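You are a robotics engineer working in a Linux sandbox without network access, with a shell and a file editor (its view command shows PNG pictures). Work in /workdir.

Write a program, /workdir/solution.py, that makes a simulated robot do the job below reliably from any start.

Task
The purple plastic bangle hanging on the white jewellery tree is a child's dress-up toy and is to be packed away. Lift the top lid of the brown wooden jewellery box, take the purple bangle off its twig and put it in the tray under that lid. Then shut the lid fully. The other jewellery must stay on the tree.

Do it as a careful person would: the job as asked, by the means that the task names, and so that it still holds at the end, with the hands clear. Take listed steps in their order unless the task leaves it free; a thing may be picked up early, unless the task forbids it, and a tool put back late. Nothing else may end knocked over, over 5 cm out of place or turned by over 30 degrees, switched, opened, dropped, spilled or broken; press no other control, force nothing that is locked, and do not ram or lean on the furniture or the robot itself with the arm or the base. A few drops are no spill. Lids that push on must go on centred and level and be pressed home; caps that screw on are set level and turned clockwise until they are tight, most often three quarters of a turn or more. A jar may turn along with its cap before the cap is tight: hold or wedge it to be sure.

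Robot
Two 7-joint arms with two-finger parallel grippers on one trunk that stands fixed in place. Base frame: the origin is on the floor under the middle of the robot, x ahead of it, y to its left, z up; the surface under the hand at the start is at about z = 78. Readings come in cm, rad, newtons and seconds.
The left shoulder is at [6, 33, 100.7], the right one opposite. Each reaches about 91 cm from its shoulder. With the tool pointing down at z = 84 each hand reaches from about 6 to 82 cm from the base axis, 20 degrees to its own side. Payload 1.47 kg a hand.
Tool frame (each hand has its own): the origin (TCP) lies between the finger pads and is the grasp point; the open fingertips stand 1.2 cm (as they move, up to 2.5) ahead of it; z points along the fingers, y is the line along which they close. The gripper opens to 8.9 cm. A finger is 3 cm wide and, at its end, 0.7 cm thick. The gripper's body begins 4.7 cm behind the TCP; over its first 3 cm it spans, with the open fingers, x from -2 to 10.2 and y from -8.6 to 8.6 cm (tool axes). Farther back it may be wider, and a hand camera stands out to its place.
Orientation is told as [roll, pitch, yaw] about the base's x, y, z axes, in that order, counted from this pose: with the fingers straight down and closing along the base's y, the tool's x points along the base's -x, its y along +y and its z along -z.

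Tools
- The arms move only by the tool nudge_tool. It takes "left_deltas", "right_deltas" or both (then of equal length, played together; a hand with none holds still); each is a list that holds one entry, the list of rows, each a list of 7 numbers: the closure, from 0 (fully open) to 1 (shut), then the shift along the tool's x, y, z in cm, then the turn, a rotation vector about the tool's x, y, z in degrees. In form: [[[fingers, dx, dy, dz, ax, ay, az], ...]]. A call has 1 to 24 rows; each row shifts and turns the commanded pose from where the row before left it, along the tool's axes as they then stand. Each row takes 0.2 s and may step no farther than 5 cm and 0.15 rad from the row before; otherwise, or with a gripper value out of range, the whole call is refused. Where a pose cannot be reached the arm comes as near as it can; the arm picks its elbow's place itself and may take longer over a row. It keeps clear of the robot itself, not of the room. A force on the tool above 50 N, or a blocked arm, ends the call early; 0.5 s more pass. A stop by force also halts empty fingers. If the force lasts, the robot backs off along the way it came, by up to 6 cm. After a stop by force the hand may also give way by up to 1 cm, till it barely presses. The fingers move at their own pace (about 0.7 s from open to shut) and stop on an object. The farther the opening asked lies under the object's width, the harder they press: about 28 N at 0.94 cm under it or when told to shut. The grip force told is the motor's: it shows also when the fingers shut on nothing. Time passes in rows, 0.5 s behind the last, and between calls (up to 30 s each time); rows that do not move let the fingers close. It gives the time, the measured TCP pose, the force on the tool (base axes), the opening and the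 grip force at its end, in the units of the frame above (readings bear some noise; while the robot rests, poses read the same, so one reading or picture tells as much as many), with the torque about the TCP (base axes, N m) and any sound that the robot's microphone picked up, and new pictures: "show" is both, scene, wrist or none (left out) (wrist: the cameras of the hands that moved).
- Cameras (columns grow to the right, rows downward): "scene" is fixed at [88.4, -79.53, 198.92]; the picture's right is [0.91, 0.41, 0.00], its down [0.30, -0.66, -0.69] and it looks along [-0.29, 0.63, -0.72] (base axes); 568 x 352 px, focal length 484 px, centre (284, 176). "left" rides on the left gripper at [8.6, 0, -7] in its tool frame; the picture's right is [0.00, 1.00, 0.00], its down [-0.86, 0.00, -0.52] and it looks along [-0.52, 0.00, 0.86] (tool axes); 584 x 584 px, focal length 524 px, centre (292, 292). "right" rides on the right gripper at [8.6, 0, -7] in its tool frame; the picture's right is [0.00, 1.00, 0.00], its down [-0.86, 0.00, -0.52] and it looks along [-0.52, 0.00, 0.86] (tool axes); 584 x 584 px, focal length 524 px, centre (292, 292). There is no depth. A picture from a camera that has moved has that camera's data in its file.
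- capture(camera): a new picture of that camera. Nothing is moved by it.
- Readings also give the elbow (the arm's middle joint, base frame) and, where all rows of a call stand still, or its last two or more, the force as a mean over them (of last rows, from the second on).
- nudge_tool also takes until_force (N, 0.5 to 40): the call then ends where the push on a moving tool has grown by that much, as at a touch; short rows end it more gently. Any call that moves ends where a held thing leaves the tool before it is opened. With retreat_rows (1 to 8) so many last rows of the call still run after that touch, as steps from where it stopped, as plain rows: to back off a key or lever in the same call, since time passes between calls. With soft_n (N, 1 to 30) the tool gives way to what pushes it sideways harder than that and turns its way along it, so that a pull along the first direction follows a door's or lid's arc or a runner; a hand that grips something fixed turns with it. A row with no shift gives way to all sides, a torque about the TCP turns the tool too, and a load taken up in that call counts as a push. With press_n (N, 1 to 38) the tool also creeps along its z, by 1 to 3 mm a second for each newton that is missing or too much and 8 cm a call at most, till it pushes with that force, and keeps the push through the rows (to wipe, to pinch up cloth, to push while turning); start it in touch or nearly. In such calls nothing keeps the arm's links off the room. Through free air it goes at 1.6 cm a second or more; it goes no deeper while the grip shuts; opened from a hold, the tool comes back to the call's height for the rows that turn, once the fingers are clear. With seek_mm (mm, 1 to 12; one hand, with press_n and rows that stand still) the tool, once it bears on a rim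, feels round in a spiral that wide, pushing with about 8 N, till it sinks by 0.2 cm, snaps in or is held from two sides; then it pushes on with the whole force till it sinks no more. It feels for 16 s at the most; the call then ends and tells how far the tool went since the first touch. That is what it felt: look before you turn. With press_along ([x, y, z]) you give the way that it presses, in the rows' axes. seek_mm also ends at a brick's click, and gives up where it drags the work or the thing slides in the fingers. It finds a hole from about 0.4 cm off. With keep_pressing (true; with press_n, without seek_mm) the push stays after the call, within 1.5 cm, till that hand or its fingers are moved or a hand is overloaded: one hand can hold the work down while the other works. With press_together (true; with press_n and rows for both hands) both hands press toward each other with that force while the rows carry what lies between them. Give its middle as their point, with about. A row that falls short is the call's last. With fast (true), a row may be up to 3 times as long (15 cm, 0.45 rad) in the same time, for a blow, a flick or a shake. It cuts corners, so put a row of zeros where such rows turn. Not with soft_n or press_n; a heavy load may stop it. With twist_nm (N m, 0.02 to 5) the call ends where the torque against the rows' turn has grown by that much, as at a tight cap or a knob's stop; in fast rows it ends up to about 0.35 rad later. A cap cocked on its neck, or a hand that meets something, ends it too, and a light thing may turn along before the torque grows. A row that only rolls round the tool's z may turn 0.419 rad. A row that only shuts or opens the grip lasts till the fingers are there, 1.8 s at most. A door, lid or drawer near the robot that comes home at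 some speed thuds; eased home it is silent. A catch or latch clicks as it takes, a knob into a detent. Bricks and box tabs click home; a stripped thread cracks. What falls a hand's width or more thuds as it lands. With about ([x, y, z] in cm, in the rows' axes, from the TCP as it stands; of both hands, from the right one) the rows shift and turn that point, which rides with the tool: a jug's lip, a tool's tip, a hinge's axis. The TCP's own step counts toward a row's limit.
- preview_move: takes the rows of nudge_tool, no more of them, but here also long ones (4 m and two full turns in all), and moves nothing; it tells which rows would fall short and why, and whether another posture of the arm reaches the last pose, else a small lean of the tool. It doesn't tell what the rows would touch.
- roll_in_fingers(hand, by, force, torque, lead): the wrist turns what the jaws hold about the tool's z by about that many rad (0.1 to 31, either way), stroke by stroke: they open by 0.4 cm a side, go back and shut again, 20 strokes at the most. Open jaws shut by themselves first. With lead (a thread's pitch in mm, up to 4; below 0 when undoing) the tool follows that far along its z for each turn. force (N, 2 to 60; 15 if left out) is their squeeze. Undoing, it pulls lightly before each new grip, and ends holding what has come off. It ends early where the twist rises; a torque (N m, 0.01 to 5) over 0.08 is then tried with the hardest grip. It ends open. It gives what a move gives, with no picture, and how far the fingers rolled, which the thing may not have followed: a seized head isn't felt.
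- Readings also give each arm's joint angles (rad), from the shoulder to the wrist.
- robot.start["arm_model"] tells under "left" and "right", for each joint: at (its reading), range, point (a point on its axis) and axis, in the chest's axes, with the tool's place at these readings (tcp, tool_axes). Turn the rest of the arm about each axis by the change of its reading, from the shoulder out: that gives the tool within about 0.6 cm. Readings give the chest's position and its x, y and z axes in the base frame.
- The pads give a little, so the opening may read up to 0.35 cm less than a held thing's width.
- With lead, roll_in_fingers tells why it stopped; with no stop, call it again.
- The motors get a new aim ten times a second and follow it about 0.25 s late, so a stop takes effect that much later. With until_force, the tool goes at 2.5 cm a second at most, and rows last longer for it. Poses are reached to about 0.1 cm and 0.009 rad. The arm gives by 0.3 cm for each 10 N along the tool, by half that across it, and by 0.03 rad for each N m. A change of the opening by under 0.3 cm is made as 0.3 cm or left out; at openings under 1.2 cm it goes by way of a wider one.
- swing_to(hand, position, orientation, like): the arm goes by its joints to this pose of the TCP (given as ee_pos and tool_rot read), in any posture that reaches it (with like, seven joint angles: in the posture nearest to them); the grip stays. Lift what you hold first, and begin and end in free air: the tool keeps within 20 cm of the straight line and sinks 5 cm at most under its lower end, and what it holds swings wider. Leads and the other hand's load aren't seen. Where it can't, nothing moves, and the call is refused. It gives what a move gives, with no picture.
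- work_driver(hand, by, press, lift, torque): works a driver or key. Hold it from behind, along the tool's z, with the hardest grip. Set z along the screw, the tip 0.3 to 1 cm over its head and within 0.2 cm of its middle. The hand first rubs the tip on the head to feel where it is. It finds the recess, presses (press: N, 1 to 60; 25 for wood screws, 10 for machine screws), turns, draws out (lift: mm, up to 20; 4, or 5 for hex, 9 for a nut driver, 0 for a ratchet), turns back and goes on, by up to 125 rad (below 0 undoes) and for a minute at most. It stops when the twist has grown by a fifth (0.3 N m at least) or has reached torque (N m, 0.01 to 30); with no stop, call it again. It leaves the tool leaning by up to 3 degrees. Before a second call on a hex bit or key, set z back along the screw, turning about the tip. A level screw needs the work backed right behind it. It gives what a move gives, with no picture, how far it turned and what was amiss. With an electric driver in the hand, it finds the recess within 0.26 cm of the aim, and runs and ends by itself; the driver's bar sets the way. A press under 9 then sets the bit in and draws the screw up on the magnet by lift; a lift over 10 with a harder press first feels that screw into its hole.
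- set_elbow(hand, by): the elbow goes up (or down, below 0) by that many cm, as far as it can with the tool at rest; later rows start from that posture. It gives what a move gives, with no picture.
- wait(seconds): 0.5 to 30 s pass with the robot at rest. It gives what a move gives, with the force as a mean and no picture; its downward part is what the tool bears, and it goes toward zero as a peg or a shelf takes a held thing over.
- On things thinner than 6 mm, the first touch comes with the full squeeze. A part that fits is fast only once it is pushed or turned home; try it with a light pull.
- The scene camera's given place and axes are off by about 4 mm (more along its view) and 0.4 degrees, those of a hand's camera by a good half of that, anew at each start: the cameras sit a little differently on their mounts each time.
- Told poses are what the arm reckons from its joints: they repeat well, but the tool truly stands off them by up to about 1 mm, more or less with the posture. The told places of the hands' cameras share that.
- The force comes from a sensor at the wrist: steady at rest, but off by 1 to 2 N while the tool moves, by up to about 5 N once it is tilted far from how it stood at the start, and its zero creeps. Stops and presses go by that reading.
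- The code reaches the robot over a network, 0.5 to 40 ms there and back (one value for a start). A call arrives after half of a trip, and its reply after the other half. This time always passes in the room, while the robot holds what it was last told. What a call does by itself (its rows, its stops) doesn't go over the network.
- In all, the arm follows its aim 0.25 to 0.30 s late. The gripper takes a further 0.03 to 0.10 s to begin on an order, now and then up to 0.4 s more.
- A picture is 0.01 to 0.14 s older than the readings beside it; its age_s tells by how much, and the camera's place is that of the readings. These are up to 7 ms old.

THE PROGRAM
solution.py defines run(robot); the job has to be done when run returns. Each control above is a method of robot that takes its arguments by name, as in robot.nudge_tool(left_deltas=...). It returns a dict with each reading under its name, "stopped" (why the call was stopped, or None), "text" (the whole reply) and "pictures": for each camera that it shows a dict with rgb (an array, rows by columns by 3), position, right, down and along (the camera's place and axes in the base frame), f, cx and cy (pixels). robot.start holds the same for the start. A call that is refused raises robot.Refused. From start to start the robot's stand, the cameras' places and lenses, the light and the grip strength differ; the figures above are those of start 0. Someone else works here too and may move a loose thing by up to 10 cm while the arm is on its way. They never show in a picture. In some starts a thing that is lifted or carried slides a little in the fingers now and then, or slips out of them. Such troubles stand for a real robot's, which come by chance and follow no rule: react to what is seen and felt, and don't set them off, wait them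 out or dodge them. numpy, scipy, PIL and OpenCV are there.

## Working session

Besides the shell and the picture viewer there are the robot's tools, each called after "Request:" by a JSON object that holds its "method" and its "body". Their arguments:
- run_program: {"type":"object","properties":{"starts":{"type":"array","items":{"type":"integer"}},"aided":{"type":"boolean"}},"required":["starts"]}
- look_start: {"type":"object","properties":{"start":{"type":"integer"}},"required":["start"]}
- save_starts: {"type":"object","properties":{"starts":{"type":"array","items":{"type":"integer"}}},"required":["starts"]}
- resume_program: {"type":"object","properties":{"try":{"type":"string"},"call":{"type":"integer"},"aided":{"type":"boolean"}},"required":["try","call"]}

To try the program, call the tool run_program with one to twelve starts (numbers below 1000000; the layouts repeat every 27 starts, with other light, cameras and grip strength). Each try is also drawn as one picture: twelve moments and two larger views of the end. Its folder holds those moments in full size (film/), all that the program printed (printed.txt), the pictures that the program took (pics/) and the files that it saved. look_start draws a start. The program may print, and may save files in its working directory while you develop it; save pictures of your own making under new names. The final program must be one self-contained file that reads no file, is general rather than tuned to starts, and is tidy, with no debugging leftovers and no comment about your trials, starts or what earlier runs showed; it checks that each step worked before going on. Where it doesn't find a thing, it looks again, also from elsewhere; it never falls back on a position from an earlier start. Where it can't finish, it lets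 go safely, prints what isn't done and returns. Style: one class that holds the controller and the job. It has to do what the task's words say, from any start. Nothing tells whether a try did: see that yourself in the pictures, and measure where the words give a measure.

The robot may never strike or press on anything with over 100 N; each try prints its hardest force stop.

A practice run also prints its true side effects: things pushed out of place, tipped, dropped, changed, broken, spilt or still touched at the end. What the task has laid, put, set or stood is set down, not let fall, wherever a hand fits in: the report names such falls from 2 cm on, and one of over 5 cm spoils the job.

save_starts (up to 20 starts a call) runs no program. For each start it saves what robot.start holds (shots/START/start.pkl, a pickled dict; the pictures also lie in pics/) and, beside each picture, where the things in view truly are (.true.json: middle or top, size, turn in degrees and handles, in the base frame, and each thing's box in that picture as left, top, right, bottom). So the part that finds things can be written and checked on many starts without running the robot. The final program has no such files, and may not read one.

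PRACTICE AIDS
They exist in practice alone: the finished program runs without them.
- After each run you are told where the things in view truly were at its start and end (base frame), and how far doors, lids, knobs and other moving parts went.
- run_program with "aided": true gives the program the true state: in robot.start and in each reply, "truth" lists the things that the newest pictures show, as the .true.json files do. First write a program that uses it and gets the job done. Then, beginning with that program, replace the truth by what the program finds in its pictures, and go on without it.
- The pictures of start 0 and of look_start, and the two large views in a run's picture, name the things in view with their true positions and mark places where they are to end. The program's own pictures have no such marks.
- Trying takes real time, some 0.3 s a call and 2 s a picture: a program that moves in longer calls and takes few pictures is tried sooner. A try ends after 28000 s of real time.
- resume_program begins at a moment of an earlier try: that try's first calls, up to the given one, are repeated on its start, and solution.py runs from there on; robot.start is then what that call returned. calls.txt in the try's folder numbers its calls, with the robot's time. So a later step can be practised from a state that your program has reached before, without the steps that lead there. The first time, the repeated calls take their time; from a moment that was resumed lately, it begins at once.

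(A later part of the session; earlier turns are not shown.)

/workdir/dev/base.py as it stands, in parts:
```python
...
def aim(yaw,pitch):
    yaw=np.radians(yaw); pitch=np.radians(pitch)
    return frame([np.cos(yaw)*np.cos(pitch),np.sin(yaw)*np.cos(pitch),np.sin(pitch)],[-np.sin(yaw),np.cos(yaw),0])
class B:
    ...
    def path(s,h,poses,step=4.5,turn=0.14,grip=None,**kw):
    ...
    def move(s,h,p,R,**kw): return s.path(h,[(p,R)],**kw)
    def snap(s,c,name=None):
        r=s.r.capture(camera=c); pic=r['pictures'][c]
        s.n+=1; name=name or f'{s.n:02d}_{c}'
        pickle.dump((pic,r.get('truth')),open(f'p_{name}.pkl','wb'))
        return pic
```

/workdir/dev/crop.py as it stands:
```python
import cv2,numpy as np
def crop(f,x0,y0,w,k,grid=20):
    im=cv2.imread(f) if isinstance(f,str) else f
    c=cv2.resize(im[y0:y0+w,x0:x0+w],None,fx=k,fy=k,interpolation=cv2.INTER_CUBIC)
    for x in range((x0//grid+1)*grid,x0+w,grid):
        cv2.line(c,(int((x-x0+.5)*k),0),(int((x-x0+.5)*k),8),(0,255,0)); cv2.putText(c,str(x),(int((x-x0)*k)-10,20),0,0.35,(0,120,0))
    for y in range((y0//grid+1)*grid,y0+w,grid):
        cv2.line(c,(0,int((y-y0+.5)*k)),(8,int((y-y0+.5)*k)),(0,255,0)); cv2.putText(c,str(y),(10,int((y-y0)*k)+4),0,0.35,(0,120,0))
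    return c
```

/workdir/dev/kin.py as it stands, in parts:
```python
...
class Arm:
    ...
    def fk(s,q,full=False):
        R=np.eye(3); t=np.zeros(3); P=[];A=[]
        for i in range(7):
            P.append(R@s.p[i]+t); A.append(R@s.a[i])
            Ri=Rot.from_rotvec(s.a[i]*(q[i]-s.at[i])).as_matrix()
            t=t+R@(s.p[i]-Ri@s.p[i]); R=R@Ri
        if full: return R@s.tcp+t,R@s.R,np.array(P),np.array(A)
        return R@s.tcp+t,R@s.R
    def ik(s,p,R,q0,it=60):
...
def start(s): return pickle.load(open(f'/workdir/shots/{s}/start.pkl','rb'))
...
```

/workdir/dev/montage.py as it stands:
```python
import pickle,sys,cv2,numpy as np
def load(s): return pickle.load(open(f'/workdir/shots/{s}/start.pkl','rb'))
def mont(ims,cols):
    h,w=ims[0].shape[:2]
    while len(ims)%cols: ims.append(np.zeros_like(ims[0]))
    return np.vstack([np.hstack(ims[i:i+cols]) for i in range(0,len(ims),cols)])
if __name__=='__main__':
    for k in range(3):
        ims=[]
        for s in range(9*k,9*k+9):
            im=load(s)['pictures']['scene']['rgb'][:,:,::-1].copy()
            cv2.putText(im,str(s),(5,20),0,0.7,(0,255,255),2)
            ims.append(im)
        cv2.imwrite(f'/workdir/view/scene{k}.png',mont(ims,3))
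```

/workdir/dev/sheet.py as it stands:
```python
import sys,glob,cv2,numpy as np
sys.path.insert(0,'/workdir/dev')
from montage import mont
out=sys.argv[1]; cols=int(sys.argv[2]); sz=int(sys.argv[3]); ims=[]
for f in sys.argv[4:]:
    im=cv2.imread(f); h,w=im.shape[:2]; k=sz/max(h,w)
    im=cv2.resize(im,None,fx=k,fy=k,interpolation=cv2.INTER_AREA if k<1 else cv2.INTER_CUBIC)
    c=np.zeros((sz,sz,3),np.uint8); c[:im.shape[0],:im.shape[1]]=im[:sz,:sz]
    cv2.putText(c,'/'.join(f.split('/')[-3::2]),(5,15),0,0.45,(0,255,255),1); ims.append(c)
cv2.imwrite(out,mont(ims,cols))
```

View /workdir/view/a.png

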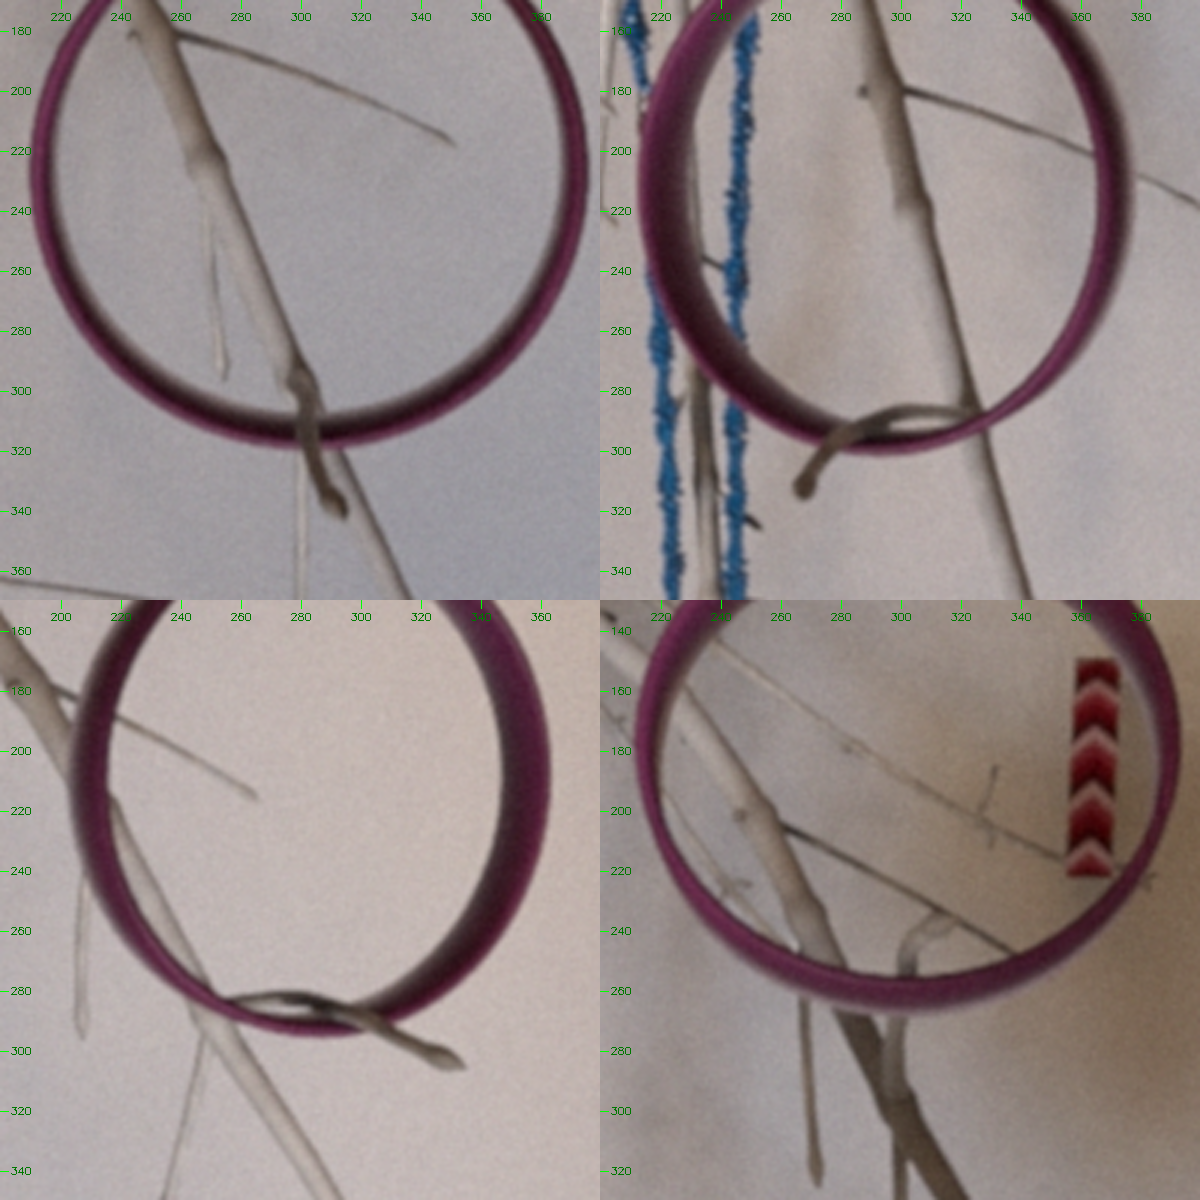

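```bash
cd /workdir; cat > dev/tri.py <<'E'
import json,numpy as np,cv2
np.set_printoptions(precision=2,suppress=True,linewidth=200)
def cam(f):
    c=json.load(open(f+'.json')); c={k:np.array(v) for k,v in c.items()}; c['rgb']=cv2.imread(f+'.png')[:,:,::-1].copy(); return c
def ray(c,u,v):
    d=c['along']+c['right']*(u+.5-c['cx'])/c['f']+c['down']*(v+.5-c['cy'])/c['f']; return d/np.linalg.norm(d)
def proj(c,p):
    d=np.asarray(p)-c['position']; z=d@c['along']; return np.stack([c['cx']-.5+c['f']*(d@c['right'])/z,c['cy']-.5+c['f']*(d@c['down'])/z],-1)
def tri(obs):
    A=np.zeros((3,3));b=np.zeros(3)
    for c,u,v in obs:
        d=ray(c,u,v); M=np.eye(3)-np.outer(d,d); A+=M; b+=M@c['position']
    p=np.linalg.solve(A,b); return p,[np.round(proj(c,p)-[u,v],1).tolist() for c,u,v in obs]
def onz(c,u,v,z):
    d=ray(c,u,v); return c['position']+d*(z-c['position'][2])/d[2]
E
python3 -c "
import sys; sys.path.insert(0,'dev')
from tri import *
from crop import crop
d='runs/003_start0/pics/'
a,b,c,e=[cam(d+n+'_left') for n in ('004','007','009','011')]
C=np.array([82.4,16.7,109]); n=np.array([np.cos(np.radians(157)),np.sin(np.radians(157)),0]); s=np.cross([0,0,1],n)
for name,o in (('tip',[(a,313,341),(b,267,315),(c,333,305),(e,316,235)]),('root',[(a,300,296),(b,323,288),(c,250,286),(e,299,297)]),('knot',[(a,268,224),(b,303,217),(e,268,233)]),('tw2',[(a,351,218),(c,265,216)]),('tw3',[(a,274,296),(c,207,295),(e,272,324)])):
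    p,r=tri(o); print(name,p,r,'n,s,z',(p-C)@n,(p-C)@s,p[2]-C[2])
a=[crop(d+'000_right.png',330,50,120,5),crop(d+'014_right.png',230,180,120,5),crop(d+'016_right.png',220,200,120,5)]
cv2.imwrite('view/a.png',np.hstack(a))
"
```

```text
tip [ 79.91  18.32 112.5 ] [[0.7, 0.1], [-0.8, 0.1], [0.9, -1.5], [-1.1, 1.8]] n,s,z 2.9274903033913264 -0.5202784056516138 3.5010403777123003
root [ 86.18  15.12 112.89] [[-1.0, -0.5], [0.7, 1.2], [0.6, -0.5], [-0.4, -0.1]] n,s,z -4.099077630082431 -0.026741006725438325 3.8947465025755292
knot [ 86.38  13.4  109.47] [[0.4, -1.1], [-0.2, 1.2], [-0.2, -0.1]] n,s,z -4.951515029383003 1.4884799174917351 0.46753815281837774
tw2 [ 91.22  16.08 109.69] [[-0.1, -0.2], [0.1, 0.3]] n,s,z -8.358101743087527 -2.8732155680243694 0.6850516064869794
tw3 [ 88.13  12.82 113.72] [[-0.3, -0.2], [0.9, -0.5], [-0.6, 0.9]] n,s,z -6.789994709788681 1.3307388833514715 4.719844307695169
```

View /workdir/view/a.png

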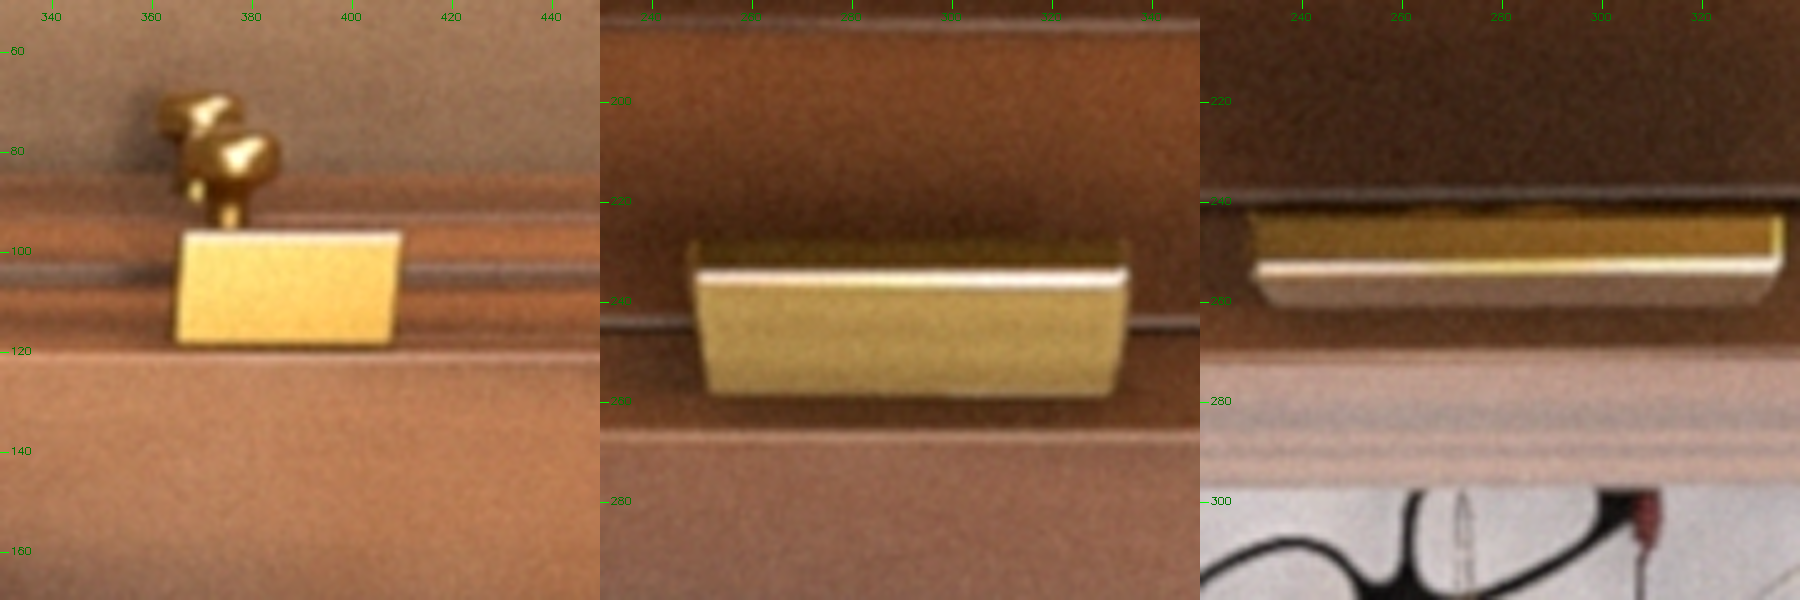

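```bash
cd /workdir; python3 -c "
import sys; sys.path.insert(0,'dev')
from tri import *
d='runs/003_start0/pics/'
a,b,c=[cam(d+n+'_right') for n in ('000','014','016')]
for name,o in (('FL',[(a,366,96.5),(b,248.5,234),(c,230.5,253.5)]),('FR',[(a,409.5,96.5),(b,335,234),(c,336,252)]),('BL',[(a,364.5,118),(b,251.5,258),(c,234.5,260.5)]),('BR',[(a,407.5,118),(b,332,258.5),(c,332,260)]),('lowR',[(b,335,227.5),(c,336,242)])):
    print(name,*tri(o))
print(onz(b,292,267,91.4),onz(a,386,121,91.4),onz(c,280,271,91.4))
print(onz(a,223,122,91.4),onz(a,551,122,91.4),onz(a,233,296,91.4),onz(a,509,297,91.4))
"
cat > dev/post.py <<'E'
import sys; sys.path.insert(0,'/workdir/dev')
from kin import *
from base import aim
np.set_printoptions(precision=2,suppress=True,linewidth=160)
st=start(0)
def sols(a,p,R,n=150):
    rng=np.random.default_rng(0); out=[]
    for i in range(n):
        q,e=a.ik(p,R,rng.uniform(a.rng[:,0],a.rng[:,1]),80)
        if e<0.05: out.append(q)
    return np.array(out)
def margin(a,q): return np.minimum(q-a.rng[:,0],a.rng[:,1]-q).min(-1)
if __name__=='__main__':
  a=Arm(st,'left')
  for c in ([82.4,16.7,109],[87.4,11.7,109]):
    for flip in (0,1):
        R=aim(-23,0)
        if flip: R=R@np.diag([-1,-1,1])
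        S=sols(a,np.array(c),R); print(c,flip,len(S))
        S=S[np.argsort(-margin(a,S))][:8]
        for q in S: print('  ',q,'elbow',a.fk(q,True)[2][3],'m %.2f'%margin(a,q))
E
python3 dev/post.py
```

```text
FL [ 34.61 -10.59  90.77] [[-0.5, -0.1], [0.1, -0.2], [1.1, 0.4]]
FR [34.62 -7.46 90.75] [[-0.5, 0.1], [-0.2, -0.3], [1.5, 0.5]]
BL [ 36.11 -10.6   90.81] [[-0.6, 0.1], [-0.3, -0.8], [1.7, 1.0]]
BR [36.12 -7.46 90.82] [[-0.7, 0.2], [0.3, -0.9], [1.2, 1.1]]
lowR [34.68 -7.47 90.43] [[-0.8, -0.0], [0.9, 0.0]]
[35.87 -9.02 91.4 ] [36.18 -9.06 91.4 ] [33.58 -9.15 91.4 ]
[ 36.27 -20.85  91.4 ] [36.24  2.89 91.4 ] [ 51.05 -20.96  91.4 ] [51.13  3.06 91.4 ]
[82.4, 16.7, 109] 0 90
   [-0.53  1.04  1.13  1.64 -0.12 -0.61  2.35] elbow [ 31.15  42.2  113.69] m 0.71
   [ 0.41  0.84 -0.56  1.47 -0.47 -0.87 -2.39] elbow [ 29.79  25.67 117.02] m 0.66
   [-0.59  1.4   1.65  1.62  0.27 -0.64  1.45] elbow [ 32.79  44.79 106.06] m 0.66
   [ 0.4   0.83 -0.55  1.48 -0.47 -0.87 -2.4 ] elbow [ 29.79  25.82 117.09] m 0.65
   [ 0.68  1.13 -1.21  1.41 -0.35 -1.01 -1.86] elbow [ 30.36  19.76 111.54] m 0.65
   [-0.58  1.49  1.76  1.6   0.34 -0.66  1.26] elbow [ 33.18  44.6  104.16] m 0.57
   [ 2.54 -1.37 -1.52  1.62  0.25 -0.63  1.51] elbow [ 32.66  44.78 106.7 ] m 0.51
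   [-0.55  1.57  1.88  1.58  0.4  -0.69  1.07] elbow [ 33.57  44.1  102.19] m 0.48
[82.4, 16.7, 109] 1 86
   [-0.51  1.01  1.08  1.63 -0.15 -0.61 -0.73] elbow [ 31.04  41.79 114.17] m 1.04
   [-0.5   0.99  1.03  1.63 -0.18 -0.62 -0.66] elbow [ 30.94  41.35 114.63] m 1.04
   [-0.47  0.95  0.97  1.63 -0.22 -0.62 -0.57] elbow [ 30.81  40.73 115.21] m 1.03
   [-0.45  0.93  0.91  1.62 -0.25 -0.63 -0.49] elbow [ 30.7   40.18 115.66] m 1.03
   [-0.42  0.91  0.85  1.62 -0.28 -0.64 -0.42] elbow [ 30.61  39.6  116.09] m 1.02
   [-0.55  1.08  1.2   1.64 -0.07 -0.61 -0.91] elbow [ 31.33  42.82 112.85] m 0.98
   [-0.07  0.76  0.23  1.55 -0.45 -0.73  0.18] elbow [ 29.95  33.37 118.37] m 0.92
   [ 0.08  0.76 -0.    1.53 -0.47 -0.77  0.35] elbow [ 29.84  31.13 118.43] m 0.89
[87.4, 11.7, 109] 0 78
   [ 0.41  1.07 -0.66  1.04 -0.47 -0.69 -2.17] elbow [ 32.68  24.87 111.09] m 0.88
   [-0.27  1.17  1.11  1.26 -0.   -0.49  2.18] elbow [ 34.11  35.9  110.04] m 0.88
   [-0.31  1.37  1.57  1.22  0.3  -0.52  1.45] elbow [ 34.96  36.83 106.39] m 0.68
   [ 0.33  1.02 -0.42  1.08 -0.49 -0.65 -2.37] elbow [ 32.68  26.25 112.04] m 0.68
   [-0.31  1.39  1.6   1.22  0.31 -0.52  1.4 ] elbow [ 35.01  36.81 106.12] m 0.67
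   [ 0.3   1.01 -0.36  1.09 -0.49 -0.64 -2.43] elbow [ 32.69  26.65 112.24] m 0.63
   [ 0.3   1.01 -0.35  1.09 -0.49 -0.64 -2.43] elbow [ 32.69  26.68 112.25] m 0.62
   [-0.28  1.5   1.83  1.18  0.42 -0.56  1.05] elbow [ 35.39  36.3  104.03] m 0.56
[87.4, 11.7, 109] 1 78
   [ 0.11  0.97  0.09  1.15 -0.45 -0.58  0.31] elbow [ 32.89  29.58 113.  ] m 1.08
   [-0.08  1.    0.53  1.22 -0.32 -0.53 -0.17] elbow [ 33.27  32.59 112.61] m 1.05
   [ 0.24  0.99 -0.21  1.11 -0.49 -0.62  0.59] elbow [ 32.73  27.56 112.6 ] m 1.04
   [-0.21  1.09  0.89  1.25 -0.15 -0.5  -0.63] elbow [ 33.74  34.8  111.32] m 0.97
   [ 0.43  1.09 -0.73  1.04 -0.46 -0.7   1.02] elbow [ 32.69  24.53 110.79] m 0.96
   [ 0.44  1.1  -0.75  1.03 -0.46 -0.7   1.05] elbow [ 32.7   24.4  110.66] m 0.96
   [-0.23  1.11  0.94  1.26 -0.11 -0.5  -0.71] elbow [ 33.83  35.1  111.05] m 0.95
   [-0.26  1.15  1.05  1.26 -0.04 -0.49 -0.88] elbow [ 34.01  35.66 110.4 ] m 0.91
```

```bash
cd /workdir; cat dev/base.py > solution.py; cat >> solution.py <<'E'
def tip(g): 
    y=3.5465-(8.88-g)/2; return 1.2+np.sqrt(5.5**2-y*y)-4.204
def lidang(b):
    r=b.r.capture(camera='scene')
    T={t['name']:t for t in r['truth']}
    return T.get('jewellery box lid',{}).get('now'),T.get('jewellery box',{}).get('centre'),T.get('jewellery box',{}).get('yaw')
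def run(robot):
    b=B(robot)
    T={t['name']:t for t in robot.start['truth']}
    H=np.array(T['jewellery box lid']['pivot']); tab=np.array(T['jewellery box lid']['handles'][0])
    def pose(th,back=0):
        Ry=Rot.from_rotvec([0,np.radians(th),0]).as_matrix()
        g=H+Ry@(tab-H+[-0.2,0,0])
        R=aim(0,-30-th*50/98)
        return g-R[:,2]*(tip(3.2)-0.5+back),R
    b.move('right',*pose(0,6),grip=0.45); b.snap('right')
    b.move('right',*pose(0),step=1.5); b.snap('right')
    b.move('right',*pose(0),grip=0.75); b.last=robot.wait(seconds=0.5); print(b.last['text'])
    th=0
    for t in (2,5,10,20,35,50,65,80,90,96):
        b.path('right',[pose(a) for a in np.linspace(th,t,int((t-th)/3)+2)[1:]]); th=t
        print(t,lidang(b),b.last['right_ft_torque'],b.last['right_gripper_force'])
    b.snap('right')
    b.move('right',*pose(96),grip=0.45); b.last=robot.wait(seconds=1); print(lidang(b))
    b.move('right',*pose(96,6)); b.snap('right'); print(lidang(b))
    b.move('right',[40,-9,112],aim(0,-90)); b.snap('right'); print(lidang(b))
    b.move('right',[42,-9,106],aim(0,-100)); b.snap('right'); print(lidang(b))
E
```

```text
(no output)
```

Request:
{"method": "run_program", "body": {"starts": [0], "aided": true}}

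```text
start 0: the program ran to its end; ended at 26 s after 39 calls; force stops 0; side effects: none; picture: runs/004_start0/film.png
truly, at the start (base frame, cm): jewellery box lid middle [44.0, -9.0, 90.9], turned to -0.0 degrees (shut 0.0, open 98.0); purple bangle middle [82.4, 16.7, 109.0], turned -113.0 degrees; top tray of the jewellery box top [44.0, -9.0, 87.4], turned -90.0 degrees; upper drawer of the jewellery box middle [42.0, -9.0, 84.1], slid to 0.0 (shut 0.0, open 10.0); jewellery box middle [44.0, -9.0, 84.2], turned -90.0 degrees; lower drawer of the jewellery box middle [42.0, -9.0, 79.9], slid to 0.0 (shut 0.0, open 10.0)
truly, at the end (base frame, cm): jewellery box lid middle [53.1, -9.0, 98.0], turned to 98.0 degrees (shut 0.0, open 98.0); purple bangle middle [82.4, 16.7, 109.0], turned -113.0 degrees; top tray of the jewellery box top [44.0, -9.0, 87.4], turned -90.0 degrees; upper drawer of the jewellery box middle [42.0, -9.0, 84.1], slid to 0.0 (shut 0.0, open 10.0); jewellery box middle [44.0, -9.0, 84.2], turned -90.0 degrees; lower drawer of the jewellery box middle [42.0, -9.0, 79.9], slid to 0.0 (shut 0.0, open 10.0); round bead necklace middle [63.0, -24.9, 78.3]; heart pendant chain middle [80.3, -10.6, 102.5]; dotted bracelet middle [82.2, -11.2, 111.5], its own corners [[82.7, -9.3, 113.7], [82.9, -9.0, 112.2], [84.0, -9.7, 112.2], [83.8, -10.0, 113.7]], 32% lying open; pencil middle [60.0, 15.0, 78.4], turned -82.0 degrees; heart pendant middle [80.3, -10.6, 87.8], turned -90.0 degrees
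truly, parts that move: jewellery box lid turns from 0 (shut) to 98 (open) degrees: -0 at the start, -0 to 98 on the way, 98 at the end; upper drawer of the jewellery box slides from 0 (shut) to 100 (open) mm: 0 at the start, 0 to 0 on the way, 0 at the end; lower drawer of the jewellery box slides from 0 (shut) to 100 (open) mm: 0 at the start, 0 to 0 on the way, 0 at the end
2 q [0.806, -0.578, 0.22, 2.855, -1.258, 0.698, -1.154] stop None
10 (9.7, [44.0, -9.0, 84.2], -90.0) [-0.14, 0.14, 0.1] 27.2
right to [35.06 -9.   97.67] err [0.01 0.02 0.15] [0.15 0.12 0.29] F [0.9, -1.4, -1.2] gap 3.2 q [0.852, -0.632, 0.105, 2.798, -1.075, 0.705, -1.428] stop None
20 (20.7, [44.0, -9.0, 84.2], -90.0) [0.04, 0.13, 0.11] 26.8
right to [ 37.31  -9.   101.55] err [-0.05  0.05 -0.02] [ 0.08 -0.08  0.08] F [-1.6, -3.1, 0.1] gap 3.2 q [0.913, -0.611, -0.03, 2.653, -0.86, 0.78, -1.723] stop None
35 (35.2, [44.0, -9.0, 84.2], -90.0) [-0.06, 0.07, 0.24] 27.4
right to [ 40.47  -9.   104.74] err [ 0.02 -0.01  0.03] [ 0.   -0.    0.11] F [-1.3, 1.3, 0.5] gap 3.2 q [0.962, -0.524, -0.155, 2.463, -0.677, 0.869, -1.974] stop None
50 (50.7, [44.0, -9.0, 84.2], -90.0) [0.05, 0.1, 0.02] 26.8
right to [ 44.33  -9.   107.03] err [-0.03 -0.01 -0.  ] [-0.1  -0.03 -0.17] F [-0.5, 2.4, -0.6] gap 3.2 q [0.997, -0.387, -0.269, 2.244, -0.503, 0.967, -2.185] stop None
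65 (65.5, [44.0, -9.0, 84.2], -90.0) [0.06, 0.1, 0.0] 26.7
right to [ 48.64  -9.   108.28] err [-0.02 -0.01 -0.04] [ 0.16 -0.13 -0.06] F [-0.6, -1.0, 0.2] gap 3.2 q [1.011, -0.208, -0.382, 2.005, -0.307, 1.068, -2.402] stop None
80 (80.7, [44.0, -9.0, 84.2], -90.0) [0.0, 0.07, 0.08] 27.1
right to [ 51.63  -9.   108.49] err [-0.02 -0.05 -0.03] [0.11 0.04 0.14] F [-0.5, 0.1, -2.3] gap 3.2 q [0.991, -0.056, -0.443, 1.826, -0.162, 1.161, -2.546] stop None
90 (90.8, [44.0, -9.0, 84.2], -90.0) [0.19, 0.1, 0.02] 26.5
right to [ 53.42  -9.   108.37] err [ 0.02 -0.03 -0.03] [-0.23 -0.27 -0.16] F [-0.4, -2.0, -2.2] gap 3.2 q [0.962, 0.042, -0.466, 1.712, -0.082, 1.22, -2.62] stop None
96 (97.0, [44.0, -9.0, 84.2], -90.0) [0.13, 0.11, 0.05] 26.7
right to [ 53.42  -9.   108.37] err [0.01 0.05 0.09] [ 0.11  0.42 -0.09] F [0.2, 0.0, 0.2] gap 4.84 q [0.958, 0.051, -0.466, 1.698, -0.068, 1.236, -2.628] stop None
(98.0, [44.0, -9.0, 84.2], -90.0)
right to [ 52.27  -9.   114.26] err [-0.03  0.04 -0.01] [-0.28  0.02 -0.05] F [0.2, 0.0, 0.1] gap 4.84 q [0.956, 0.037, -0.445, 1.546, -0.084, 1.396, -2.62] stop None
(98.0, [44.0, -9.0, 84.2], -90.0)
right to [ 40  -9 112] err [ 0.   -0.03 -0.06] [ 0.11 -0.29 -0.11] F [0.2, 0.0, 0.1] gap 4.84 q [1.093, -0.222, -0.41, 1.817, -0.091, 1.524, -2.445] stop None
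(98.0, [44.0, -9.0, 84.2], -90.0)
right to [ 42  -9 106] err [0.03 0.03 0.05] [0.11 0.08 0.15] F [0.3, 0.0, 0.1] gap 4.84 q [1.049, -0.035, -0.501, 1.785, 0.077, 1.538, -2.604] stop None
(98.0, [44.0, -9.0, 84.2], -90.0)
```

```bash
cd /workdir; head -40 runs/004_start0/printed.txt | grep -v '^left_' | cut -c1-220; python3 dev/sheet.py view/a.png 3 500 runs/004_start0/pics/0[0-9][1-9]_right.png runs/004_start0/pics/0[1-9]0_right.png 2>&1 | tail -1; ls runs/004_start0/pics/*right.png
```

```text
right to [28.51 -9.   94.88] err [-0.    0.04 -0.1 ] [0.09 0.01 0.15] F [0.0, -0.5, 0.6] gap 4.88 q [0.97, -0.686, 0.377, 2.937, -1.112, 0.873, -1.07] stop None
right to [33.71 -9.   91.88] err [ 0.05 -0.03  0.08] [0.06 0.18 0.1 ] F [-0.3, -0.5, 1.3] gap 4.88 q [0.773, -0.48, 0.319, 2.882, -1.452, 0.744, -0.878] stop None
right to [33.71 -9.   91.88] err [ 0.03 -0.04  0.01] [-0.06  0.07 -0.1 ] F [2.3, -2.0, 1.7] gap 3.2 q [0.773, -0.476, 0.323, 2.88, -1.45, 0.747, -0.873] stop None
clock: 5.9
right_ee_pos: [33.73, -9.03, 91.89]
right_tool_rot: [-0.003, -1.046, 0.0]
right_contact_force: [0.4, -3.0, 2.7]
right_mean force: [0.85, -3.12, 2.42]
right_ft_torque: [-0.12, 0.12, -0.14]
right_finger_gap: 3.2
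right_gripper_force: 26.7
right_joint angles: [0.773, -0.475, 0.325, 2.88, -1.449, 0.75, -0.873]
right_elbow: [-1.6, -38.1, 129.01]
chest position: [-0.01, -0.02, 100.71]
chest axes: [[1.0, 0.0, 0.0], [0.0, 1.0, 0.0001], [0.0, -0.0001, 1.0]]
right to [33.76 -9.   92.47] err [-0.01 -0.03 -0.09] [-0.15 -0.04 -0.13] F [2.0, -2.4, -0.7] gap 3.2 q [0.778, -0.496, 0.307, 2.876, -1.414, 0.737, -0.923] stop None
2 (1.7, [44.0, -9.0, 84.2], -90.0) [-0.11, 0.15, 0.08] 27.3
right to [33.86 -9.   93.36] err [-0.01 -0.02  0.04] [-0.12 -0.08  0.04] F [1.8, -3.2, -0.5] gap 3.2 q [0.789, -0.536, 0.272, 2.871, -1.354, 0.716, -1.018] stop None
5 (5.2, [44.0, -9.0, 84.2], -90.0) [-0.19, 0.06, -0.14] 26.9
right to [34.14 -9.   94.83] err [-0.05  0.02 -0.09] [ 0.    0.01 -0.11] F [0.3, -3.3, -0.8] gap 3.2 q [0.806, -0.578, 0.22, 2.855, -1.258, 0.698, -1.154] stop None
10 (9.7, [44.0, -9.0, 84.2], -90.0) [-0.14, 0.14, 0.1] 27.2
right to [35.06 -9.   97.67] err [0.01 0.02 0.15] [0.15 0.12 0.29] F [0.9, -1.4, -1.2] gap 3.2 q [0.852, -0.632, 0.105, 2.798, -1.075, 0.705, -1.428] stop None
20 (20.7, [44.0, -9.0, 84.2], -90.0) [0.04, 0.13, 0.11] 26.8
right to [ 37.31  -9.   101.55] err [-0.05  0.05 -0.02] [ 0.08 -0.08  0.08] F [-1.6, -3.1, 0.1] gap 3.2 q [0.913, -0.611, -0.03, 2.653, -0.86, 0.78, -1.723] stop None
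35 (35.2, [44.0, -9.0, 84.2], -90.0) [-0.06, 0.07, 0.24] 27.4
right to [ 40.47  -9.   104.74] err [ 0.02 -0.01  0.03] [ 0.   -0.    0.11] F [-1.3, 1.3, 0.5] gap 3.2 q [0.962, -0.524, -0.155, 2.463, -0.677, 0.869, -1.974] stop None
50 (50.7, [44.0, -9.0, 84.2], -90.0) [0.05, 0.1, 0.02] 26.8
right to [ 44.33  -9.   107.03] err [-0.03 -0.01 -0.  ] [-0.1  -0.03 -0.17] F [-0.5, 2.4, -0.6] gap 3.2 q [0.997, -0.387, -0.269, 2.244, -0.503, 0.967, -2.185] stop None
65 (65.5, [44.0, -9.0, 84.2], -90.0) [0.06, 0.1, 0.0] 26.7
right to [ 48.64  -9.   108.28] err [-0.02 -0.01 -0.04] [ 0.16 -0.13 -0.06] F [-0.6, -1.0, 0.2] gap 3.2 q [1.011, -0.208, -0.382, 2.005, -0.307, 1.068, -2.402] stop None
80 (80.7, [44.0, -9.0, 84.2], -90.0) [0.0, 0.07, 0.08] 27.1
AttributeError: 'NoneType' object has no attribute 'shape'
runs/004_start0/pics/000_right.png
runs/004_start0/pics/002_right.png
runs/004_start0/pics/004_right.png
runs/004_start0/pics/028_right.png
runs/004_start0/pics/033_right.png
runs/004_start0/pics/036_right.png
runs/004_start0/pics/039_right.png
```

View /workdir/runs/004_start0/film.png

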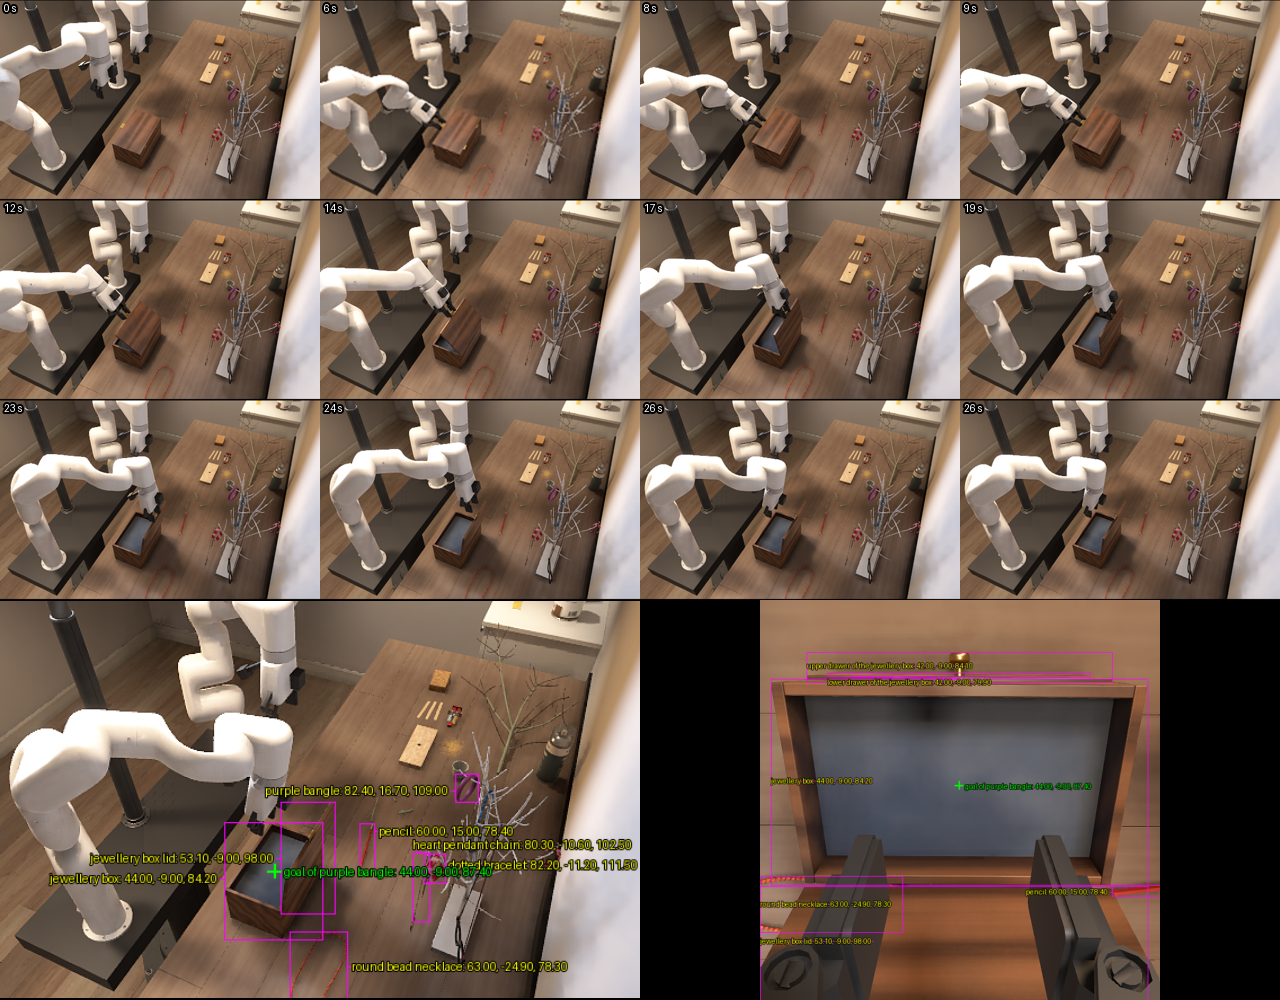

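```bash
cd /workdir; cat dev/base.py > solution.py; cat >> solution.py <<'E'
def tip(g): 
    y=3.5465-(8.88-g)/2; return 1.2+np.sqrt(5.5**2-y*y)-4.204
FL=np.diag([-1.,-1,1])
def run(robot):
    b=B(robot)
    T={t['name']:t for t in robot.start['truth']}
    def upd(c,tag):
        r=robot.capture(camera=c); pickle.dump((r['pictures'][c],r['truth']),open(f'p_{tag}.pkl','wb'))
        for t in r['truth']:
            o=T.get(t['name'])
            if o and 'centre' in t and np.linalg.norm(np.subtract(t['centre'],o['centre']))>0.25 and t['name'] not in('jewellery box lid','purple bangle'): print('MOVED',tag,t['name'],o['centre'],t['centre'],t.get('yaw'))
            T[t['name']]=t
        p,R=b.pose('left'); B_=T['purple bangle']
        print('T',tag,'lid',T['jewellery box lid']['now'],T['jewellery box lid']['pivot'],'bangle',B_['centre'],B_['yaw'],B_['tilt'],'in tool',R.T@(np.array(B_['centre'])-p))
    def pose(th,back=0):
        L=T['jewellery box lid']; H=np.array(L['pivot']); ax=np.array(L['axis']); yaw=np.degrees(np.arctan2(-ax[0],ax[1]))
        f=np.cross(ax,[0,0,1])
        g=H+Rot.from_rotvec(ax*np.radians(th)).apply(-16.2*f+[0,0,.5])
        R=aim(yaw,-30-th*50/98)
        return g-R[:,2]*(tip(3.2)-0.5+back),R
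    b.move('right',*pose(0,6),grip=0.45); upd('right','pre')
    b.move('right',*pose(0,6))
    b.move('right',*pose(0),step=1.5)
    b.move('right',*pose(0),grip=0.75)
    b.path('right',[pose(2)])
    b.path('right',[pose(a) for a in np.linspace(2,96,24)[1:]])
    b.move('right',*pose(96),grip=0.45)
    b.move('right',*pose(96,6)); upd('right','open')
    b.move('right',[34,-38,118],aim(30,-90))
    def bp(back,up=0):
        Bg=T['purple bangle']; R=aim(Bg['yaw']+90,0)@FL
        return np.array(Bg['centre'])-R[:,2]*(0.7+back)+[0,0,up],R
    p,R=b.pose('left'); Rm=aim(-23,-80)
    b.path('left',[([42,24,124],Rm@Rot.from_rotvec([0,0,-1.5]).as_matrix()),([50,28,122],aim(-23,-45)@FL),bp(14,2)]); upd('left','look')
    b.move('left',*bp(6)); upd('left','look2')
    b.move('left',*bp(0),step=1.5); upd('left','at')
    b.move('left',*bp(0),grip=0.32); 
    c,R=bp(0); upd('left','held')
    z=R[:,2]
    b.path('left',[(c+[0,0,1.5],R),(c+[0,0,2]-z*2,R),(c+[0,0,2]-z*8,R)],step=1); upd('left','off')
    tr=np.array(T['top tray of the jewellery box']['top'])
    b.path('left',[([55,24,118],aim(-23,-45)@FL)]); upd('left','c1')
    b.path('left',[([45,14,118],Rm@Rot.from_rotvec([0,0,-1.5]).as_matrix()),([tr[0]-1,tr[1]+4,116],aim(0,-90))]); upd('left','c2')
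    tr=np.array(T['top tray of the jewellery box']['top'])
    b.move('left',tr+[-1,3,6],aim(0,-90)); upd('left','c3')
    b.move('left',tr+[-1,3,1.5],aim(0,-90),until_force=4); print(b.last['left_ee_pos']); upd('left','down')
    p,R=b.pose('left'); b.move('left',p,R,grip=0.05)
    b.move('left',p+[0,0,16],R); upd('left','placed')
    b.path('left',[(p+[-3,0,28],R),([36,25,120],R)])
    b.move('right',*pose(98,8),grip=0.45); upd('right','pre2')
    b.move('right',*pose(98),step=1.5)
    b.move('right',*pose(98),grip=0.75)
    b.path('right',[pose(a) for a in np.linspace(98,6,24)[1:]])
    b.path('right',[pose(a) for a in np.linspace(6,0,6)[1:]])
    b.move('right',*pose(0),grip=0.45)
    b.move('right',*pose(0,6)); upd('right','shut')
    b.move('right',[32,-18,120],aim(0,-90)); upd('right','end')
E
```

```text
(no output)
```

Request:
{"method": "run_program", "body": {"starts": [1], "aided": true}}

```text
start 1: the program ran to its end; ended at 65 s after 45 calls; force stops 4, the hardest at 76 N; side effects: none; picture: runs/005_start1/film.png
truly, at the start (base frame, cm): jewellery box lid middle [49.0, -14.0, 90.9], turned to -0.0 degrees (shut 0.0, open 98.0); purple bangle middle [87.4, 11.7, 109.0], turned -113.0 degrees; top tray of the jewellery box top [49.0, -14.0, 87.4], turned -90.0 degrees
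truly, at the end (base frame, cm): jewellery box lid middle [58.1, -14.0, 98.0], turned to 98.0 degrees (shut 0.0, open 98.0); purple bangle middle [48.1, -11.0, 88.0], turned 90.0 degrees; top tray of the jewellery box top [49.0, -14.0, 87.4], turned -90.0 degrees; upper drawer of the jewellery box middle [47.0, -14.0, 84.1], slid to 0.0 (shut 0.0, open 10.0); jewellery box middle [49.0, -14.0, 84.2], turned -90.0 degrees; lower drawer of the jewellery box middle [47.0, -14.0, 79.9], slid to 0.0 (shut 0.0, open 10.0); short chain middle [86.0, -15.6, 108.2]; heart pendant chain middle [85.3, -15.6, 102.5]; pencil middle [65.0, 10.0, 78.4], turned -82.0 degrees; dotted bracelet middle [87.2, -16.2, 111.5], its own corners [[87.7, -14.3, 113.7], [87.9, -14.0, 112.2], [89.0, -14.7, 112.2], [88.8, -15.0, 113.7]], 32% lying open; square pendant chain middle [91.0, -3.9, 108.8]; seed-bead necklace middle [93.0, -0.5, 111.7]; square pendant middle [90.9, -3.9, 89.7], turned -90.0 degrees
truly, parts that move: jewellery box lid turns from 0 (shut) to 98 (open) degrees: -0 at the start, -0 to 98 on the way, 98 at the end; upper drawer of the jewellery box slides from 0 (shut) to 100 (open) mm: 0 at the start, 0 to 0 on the way, 0 at the end; lower drawer of the jewellery box slides from 0 (shut) to 100 (open) mm: 0 at the start, 0 to 0 on the way, 0 at the end
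9]
left to [ 36  25 120] err [  9.39 -35.92  -4.33] [-0.23  0.11 -0.  ] F [-0.2, 0.1, 0.2] gap 8.45 q [0.843, 0.756, -0.017, 0.363, 0.016, 2.021, -2.306] stop None
right to [ 57.62 -14.   116.17] err [-7.71 -7.17  0.72] [ 0.41  0.94 12.98] F [-0.9, 2.3, -0.6] gap 4.85 q [2.485, -1.276, -0.7, 1.566, -1.311, 2.295, -2.25] stop stopped in row 8 (left hand): the force on the tool passed its limit at 76 N (the readings are from after the stop) (hand on the other arm); the commanded pose is now the measured one
T pre2 lid 98.0 [56.6, -14.0, 90.4] bangle [48.1, -11.0, 88.0] 90.0 90 in tool [ 0.46 -2.46 27.97]
right to [ 59.01 -14.   108.29] err [-5.73 -4.09  5.65] [ 3.1  -2.33 11.17] F [-0.3, 1.2, 0.0] gap 4.85 q [2.501, -1.332, -0.777, 1.616, -1.391, 2.154, -2.227] stop stopped in row 7 (left hand): the force on the tool passed its limit at 60 N (the readings are from after the stop) (hand on the other arm); the commanded pose is now the measured one
right to [ 59.01 -14.   108.29] err [-3.31 -1.1   3.57] [ 3.6  -4.09  8.61] F [1.0, 1.7, -1.2] gap 2.28 q [2.56, -1.353, -0.841, 1.611, -1.471, 2.086, -2.183] stop stopped in row 3 (left hand): the force on the tool passed its limit at 66 N (the readings are from after the stop) (hand on the other arm); the commanded pose is now the measured one
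right to [ 38.91 -14.    93.65] err [14.99 -0.1  15.3 ] [ 2.2  40.   -1.14] F [-0.8, -1.5, 2.0] gap 2.24 q [2.52, -1.368, -0.892, 1.775, -1.494, 2.059, -1.925] stop stopped in row 7 (right hand): the force on the tool passed its limit at 50 N (the readings are from after the stop); the commanded pose is now the measured one
right to [ 38.71 -14.    91.88] err [ 0.07 -0.18 -0.14] [-0.2   0.18 -0.06] F [-1.1, -1.9, 1.8] gap 2.28 q [2.07, -1.48, -1.251, 3.016, -2.239, 1.873, -1.33] stop None
right to [ 38.71 -14.    91.88] err [-0.05 -0.13 -0.03] [-0.23  0.18  0.  ] F [-1.1, -2.1, 1.7] gap 4.88 q [2.077, -1.478, -1.243, 3.016, -2.229, 1.878, -1.326] stop None
right to [ 33.51 -14.    94.88] err [ 0.01 -0.01 -0.03] [ 0.2  -0.39  0.18] F [-0.9, -1.6, 1.1] gap 4.88 q [2.258, -1.552, -0.993, 3.067, -1.965, 2.115, -1.248] stop None
T shut lid 98.0 [56.6, -14.0, 90.4] bangle [48.1, -11.0, 88.0] 90.0 90 in tool [ 5.52 -9.06 22.39]
right to [ 32 -18 120] err [ 0.05 -0.01  0.03] [ 0.11  0.29 -0.11] F [0.1, 0.0, 0.1] gap 4.88 q [2.578, -1.208, -0.541, 1.679, -0.822, 2.428, -1.459] stop None
T end lid 98.0 [56.6, -14.0, 90.4] bangle [48.1, -11.0, 88.0] 90.0 90 in tool [ 5.53 -9.06 22.39]
```

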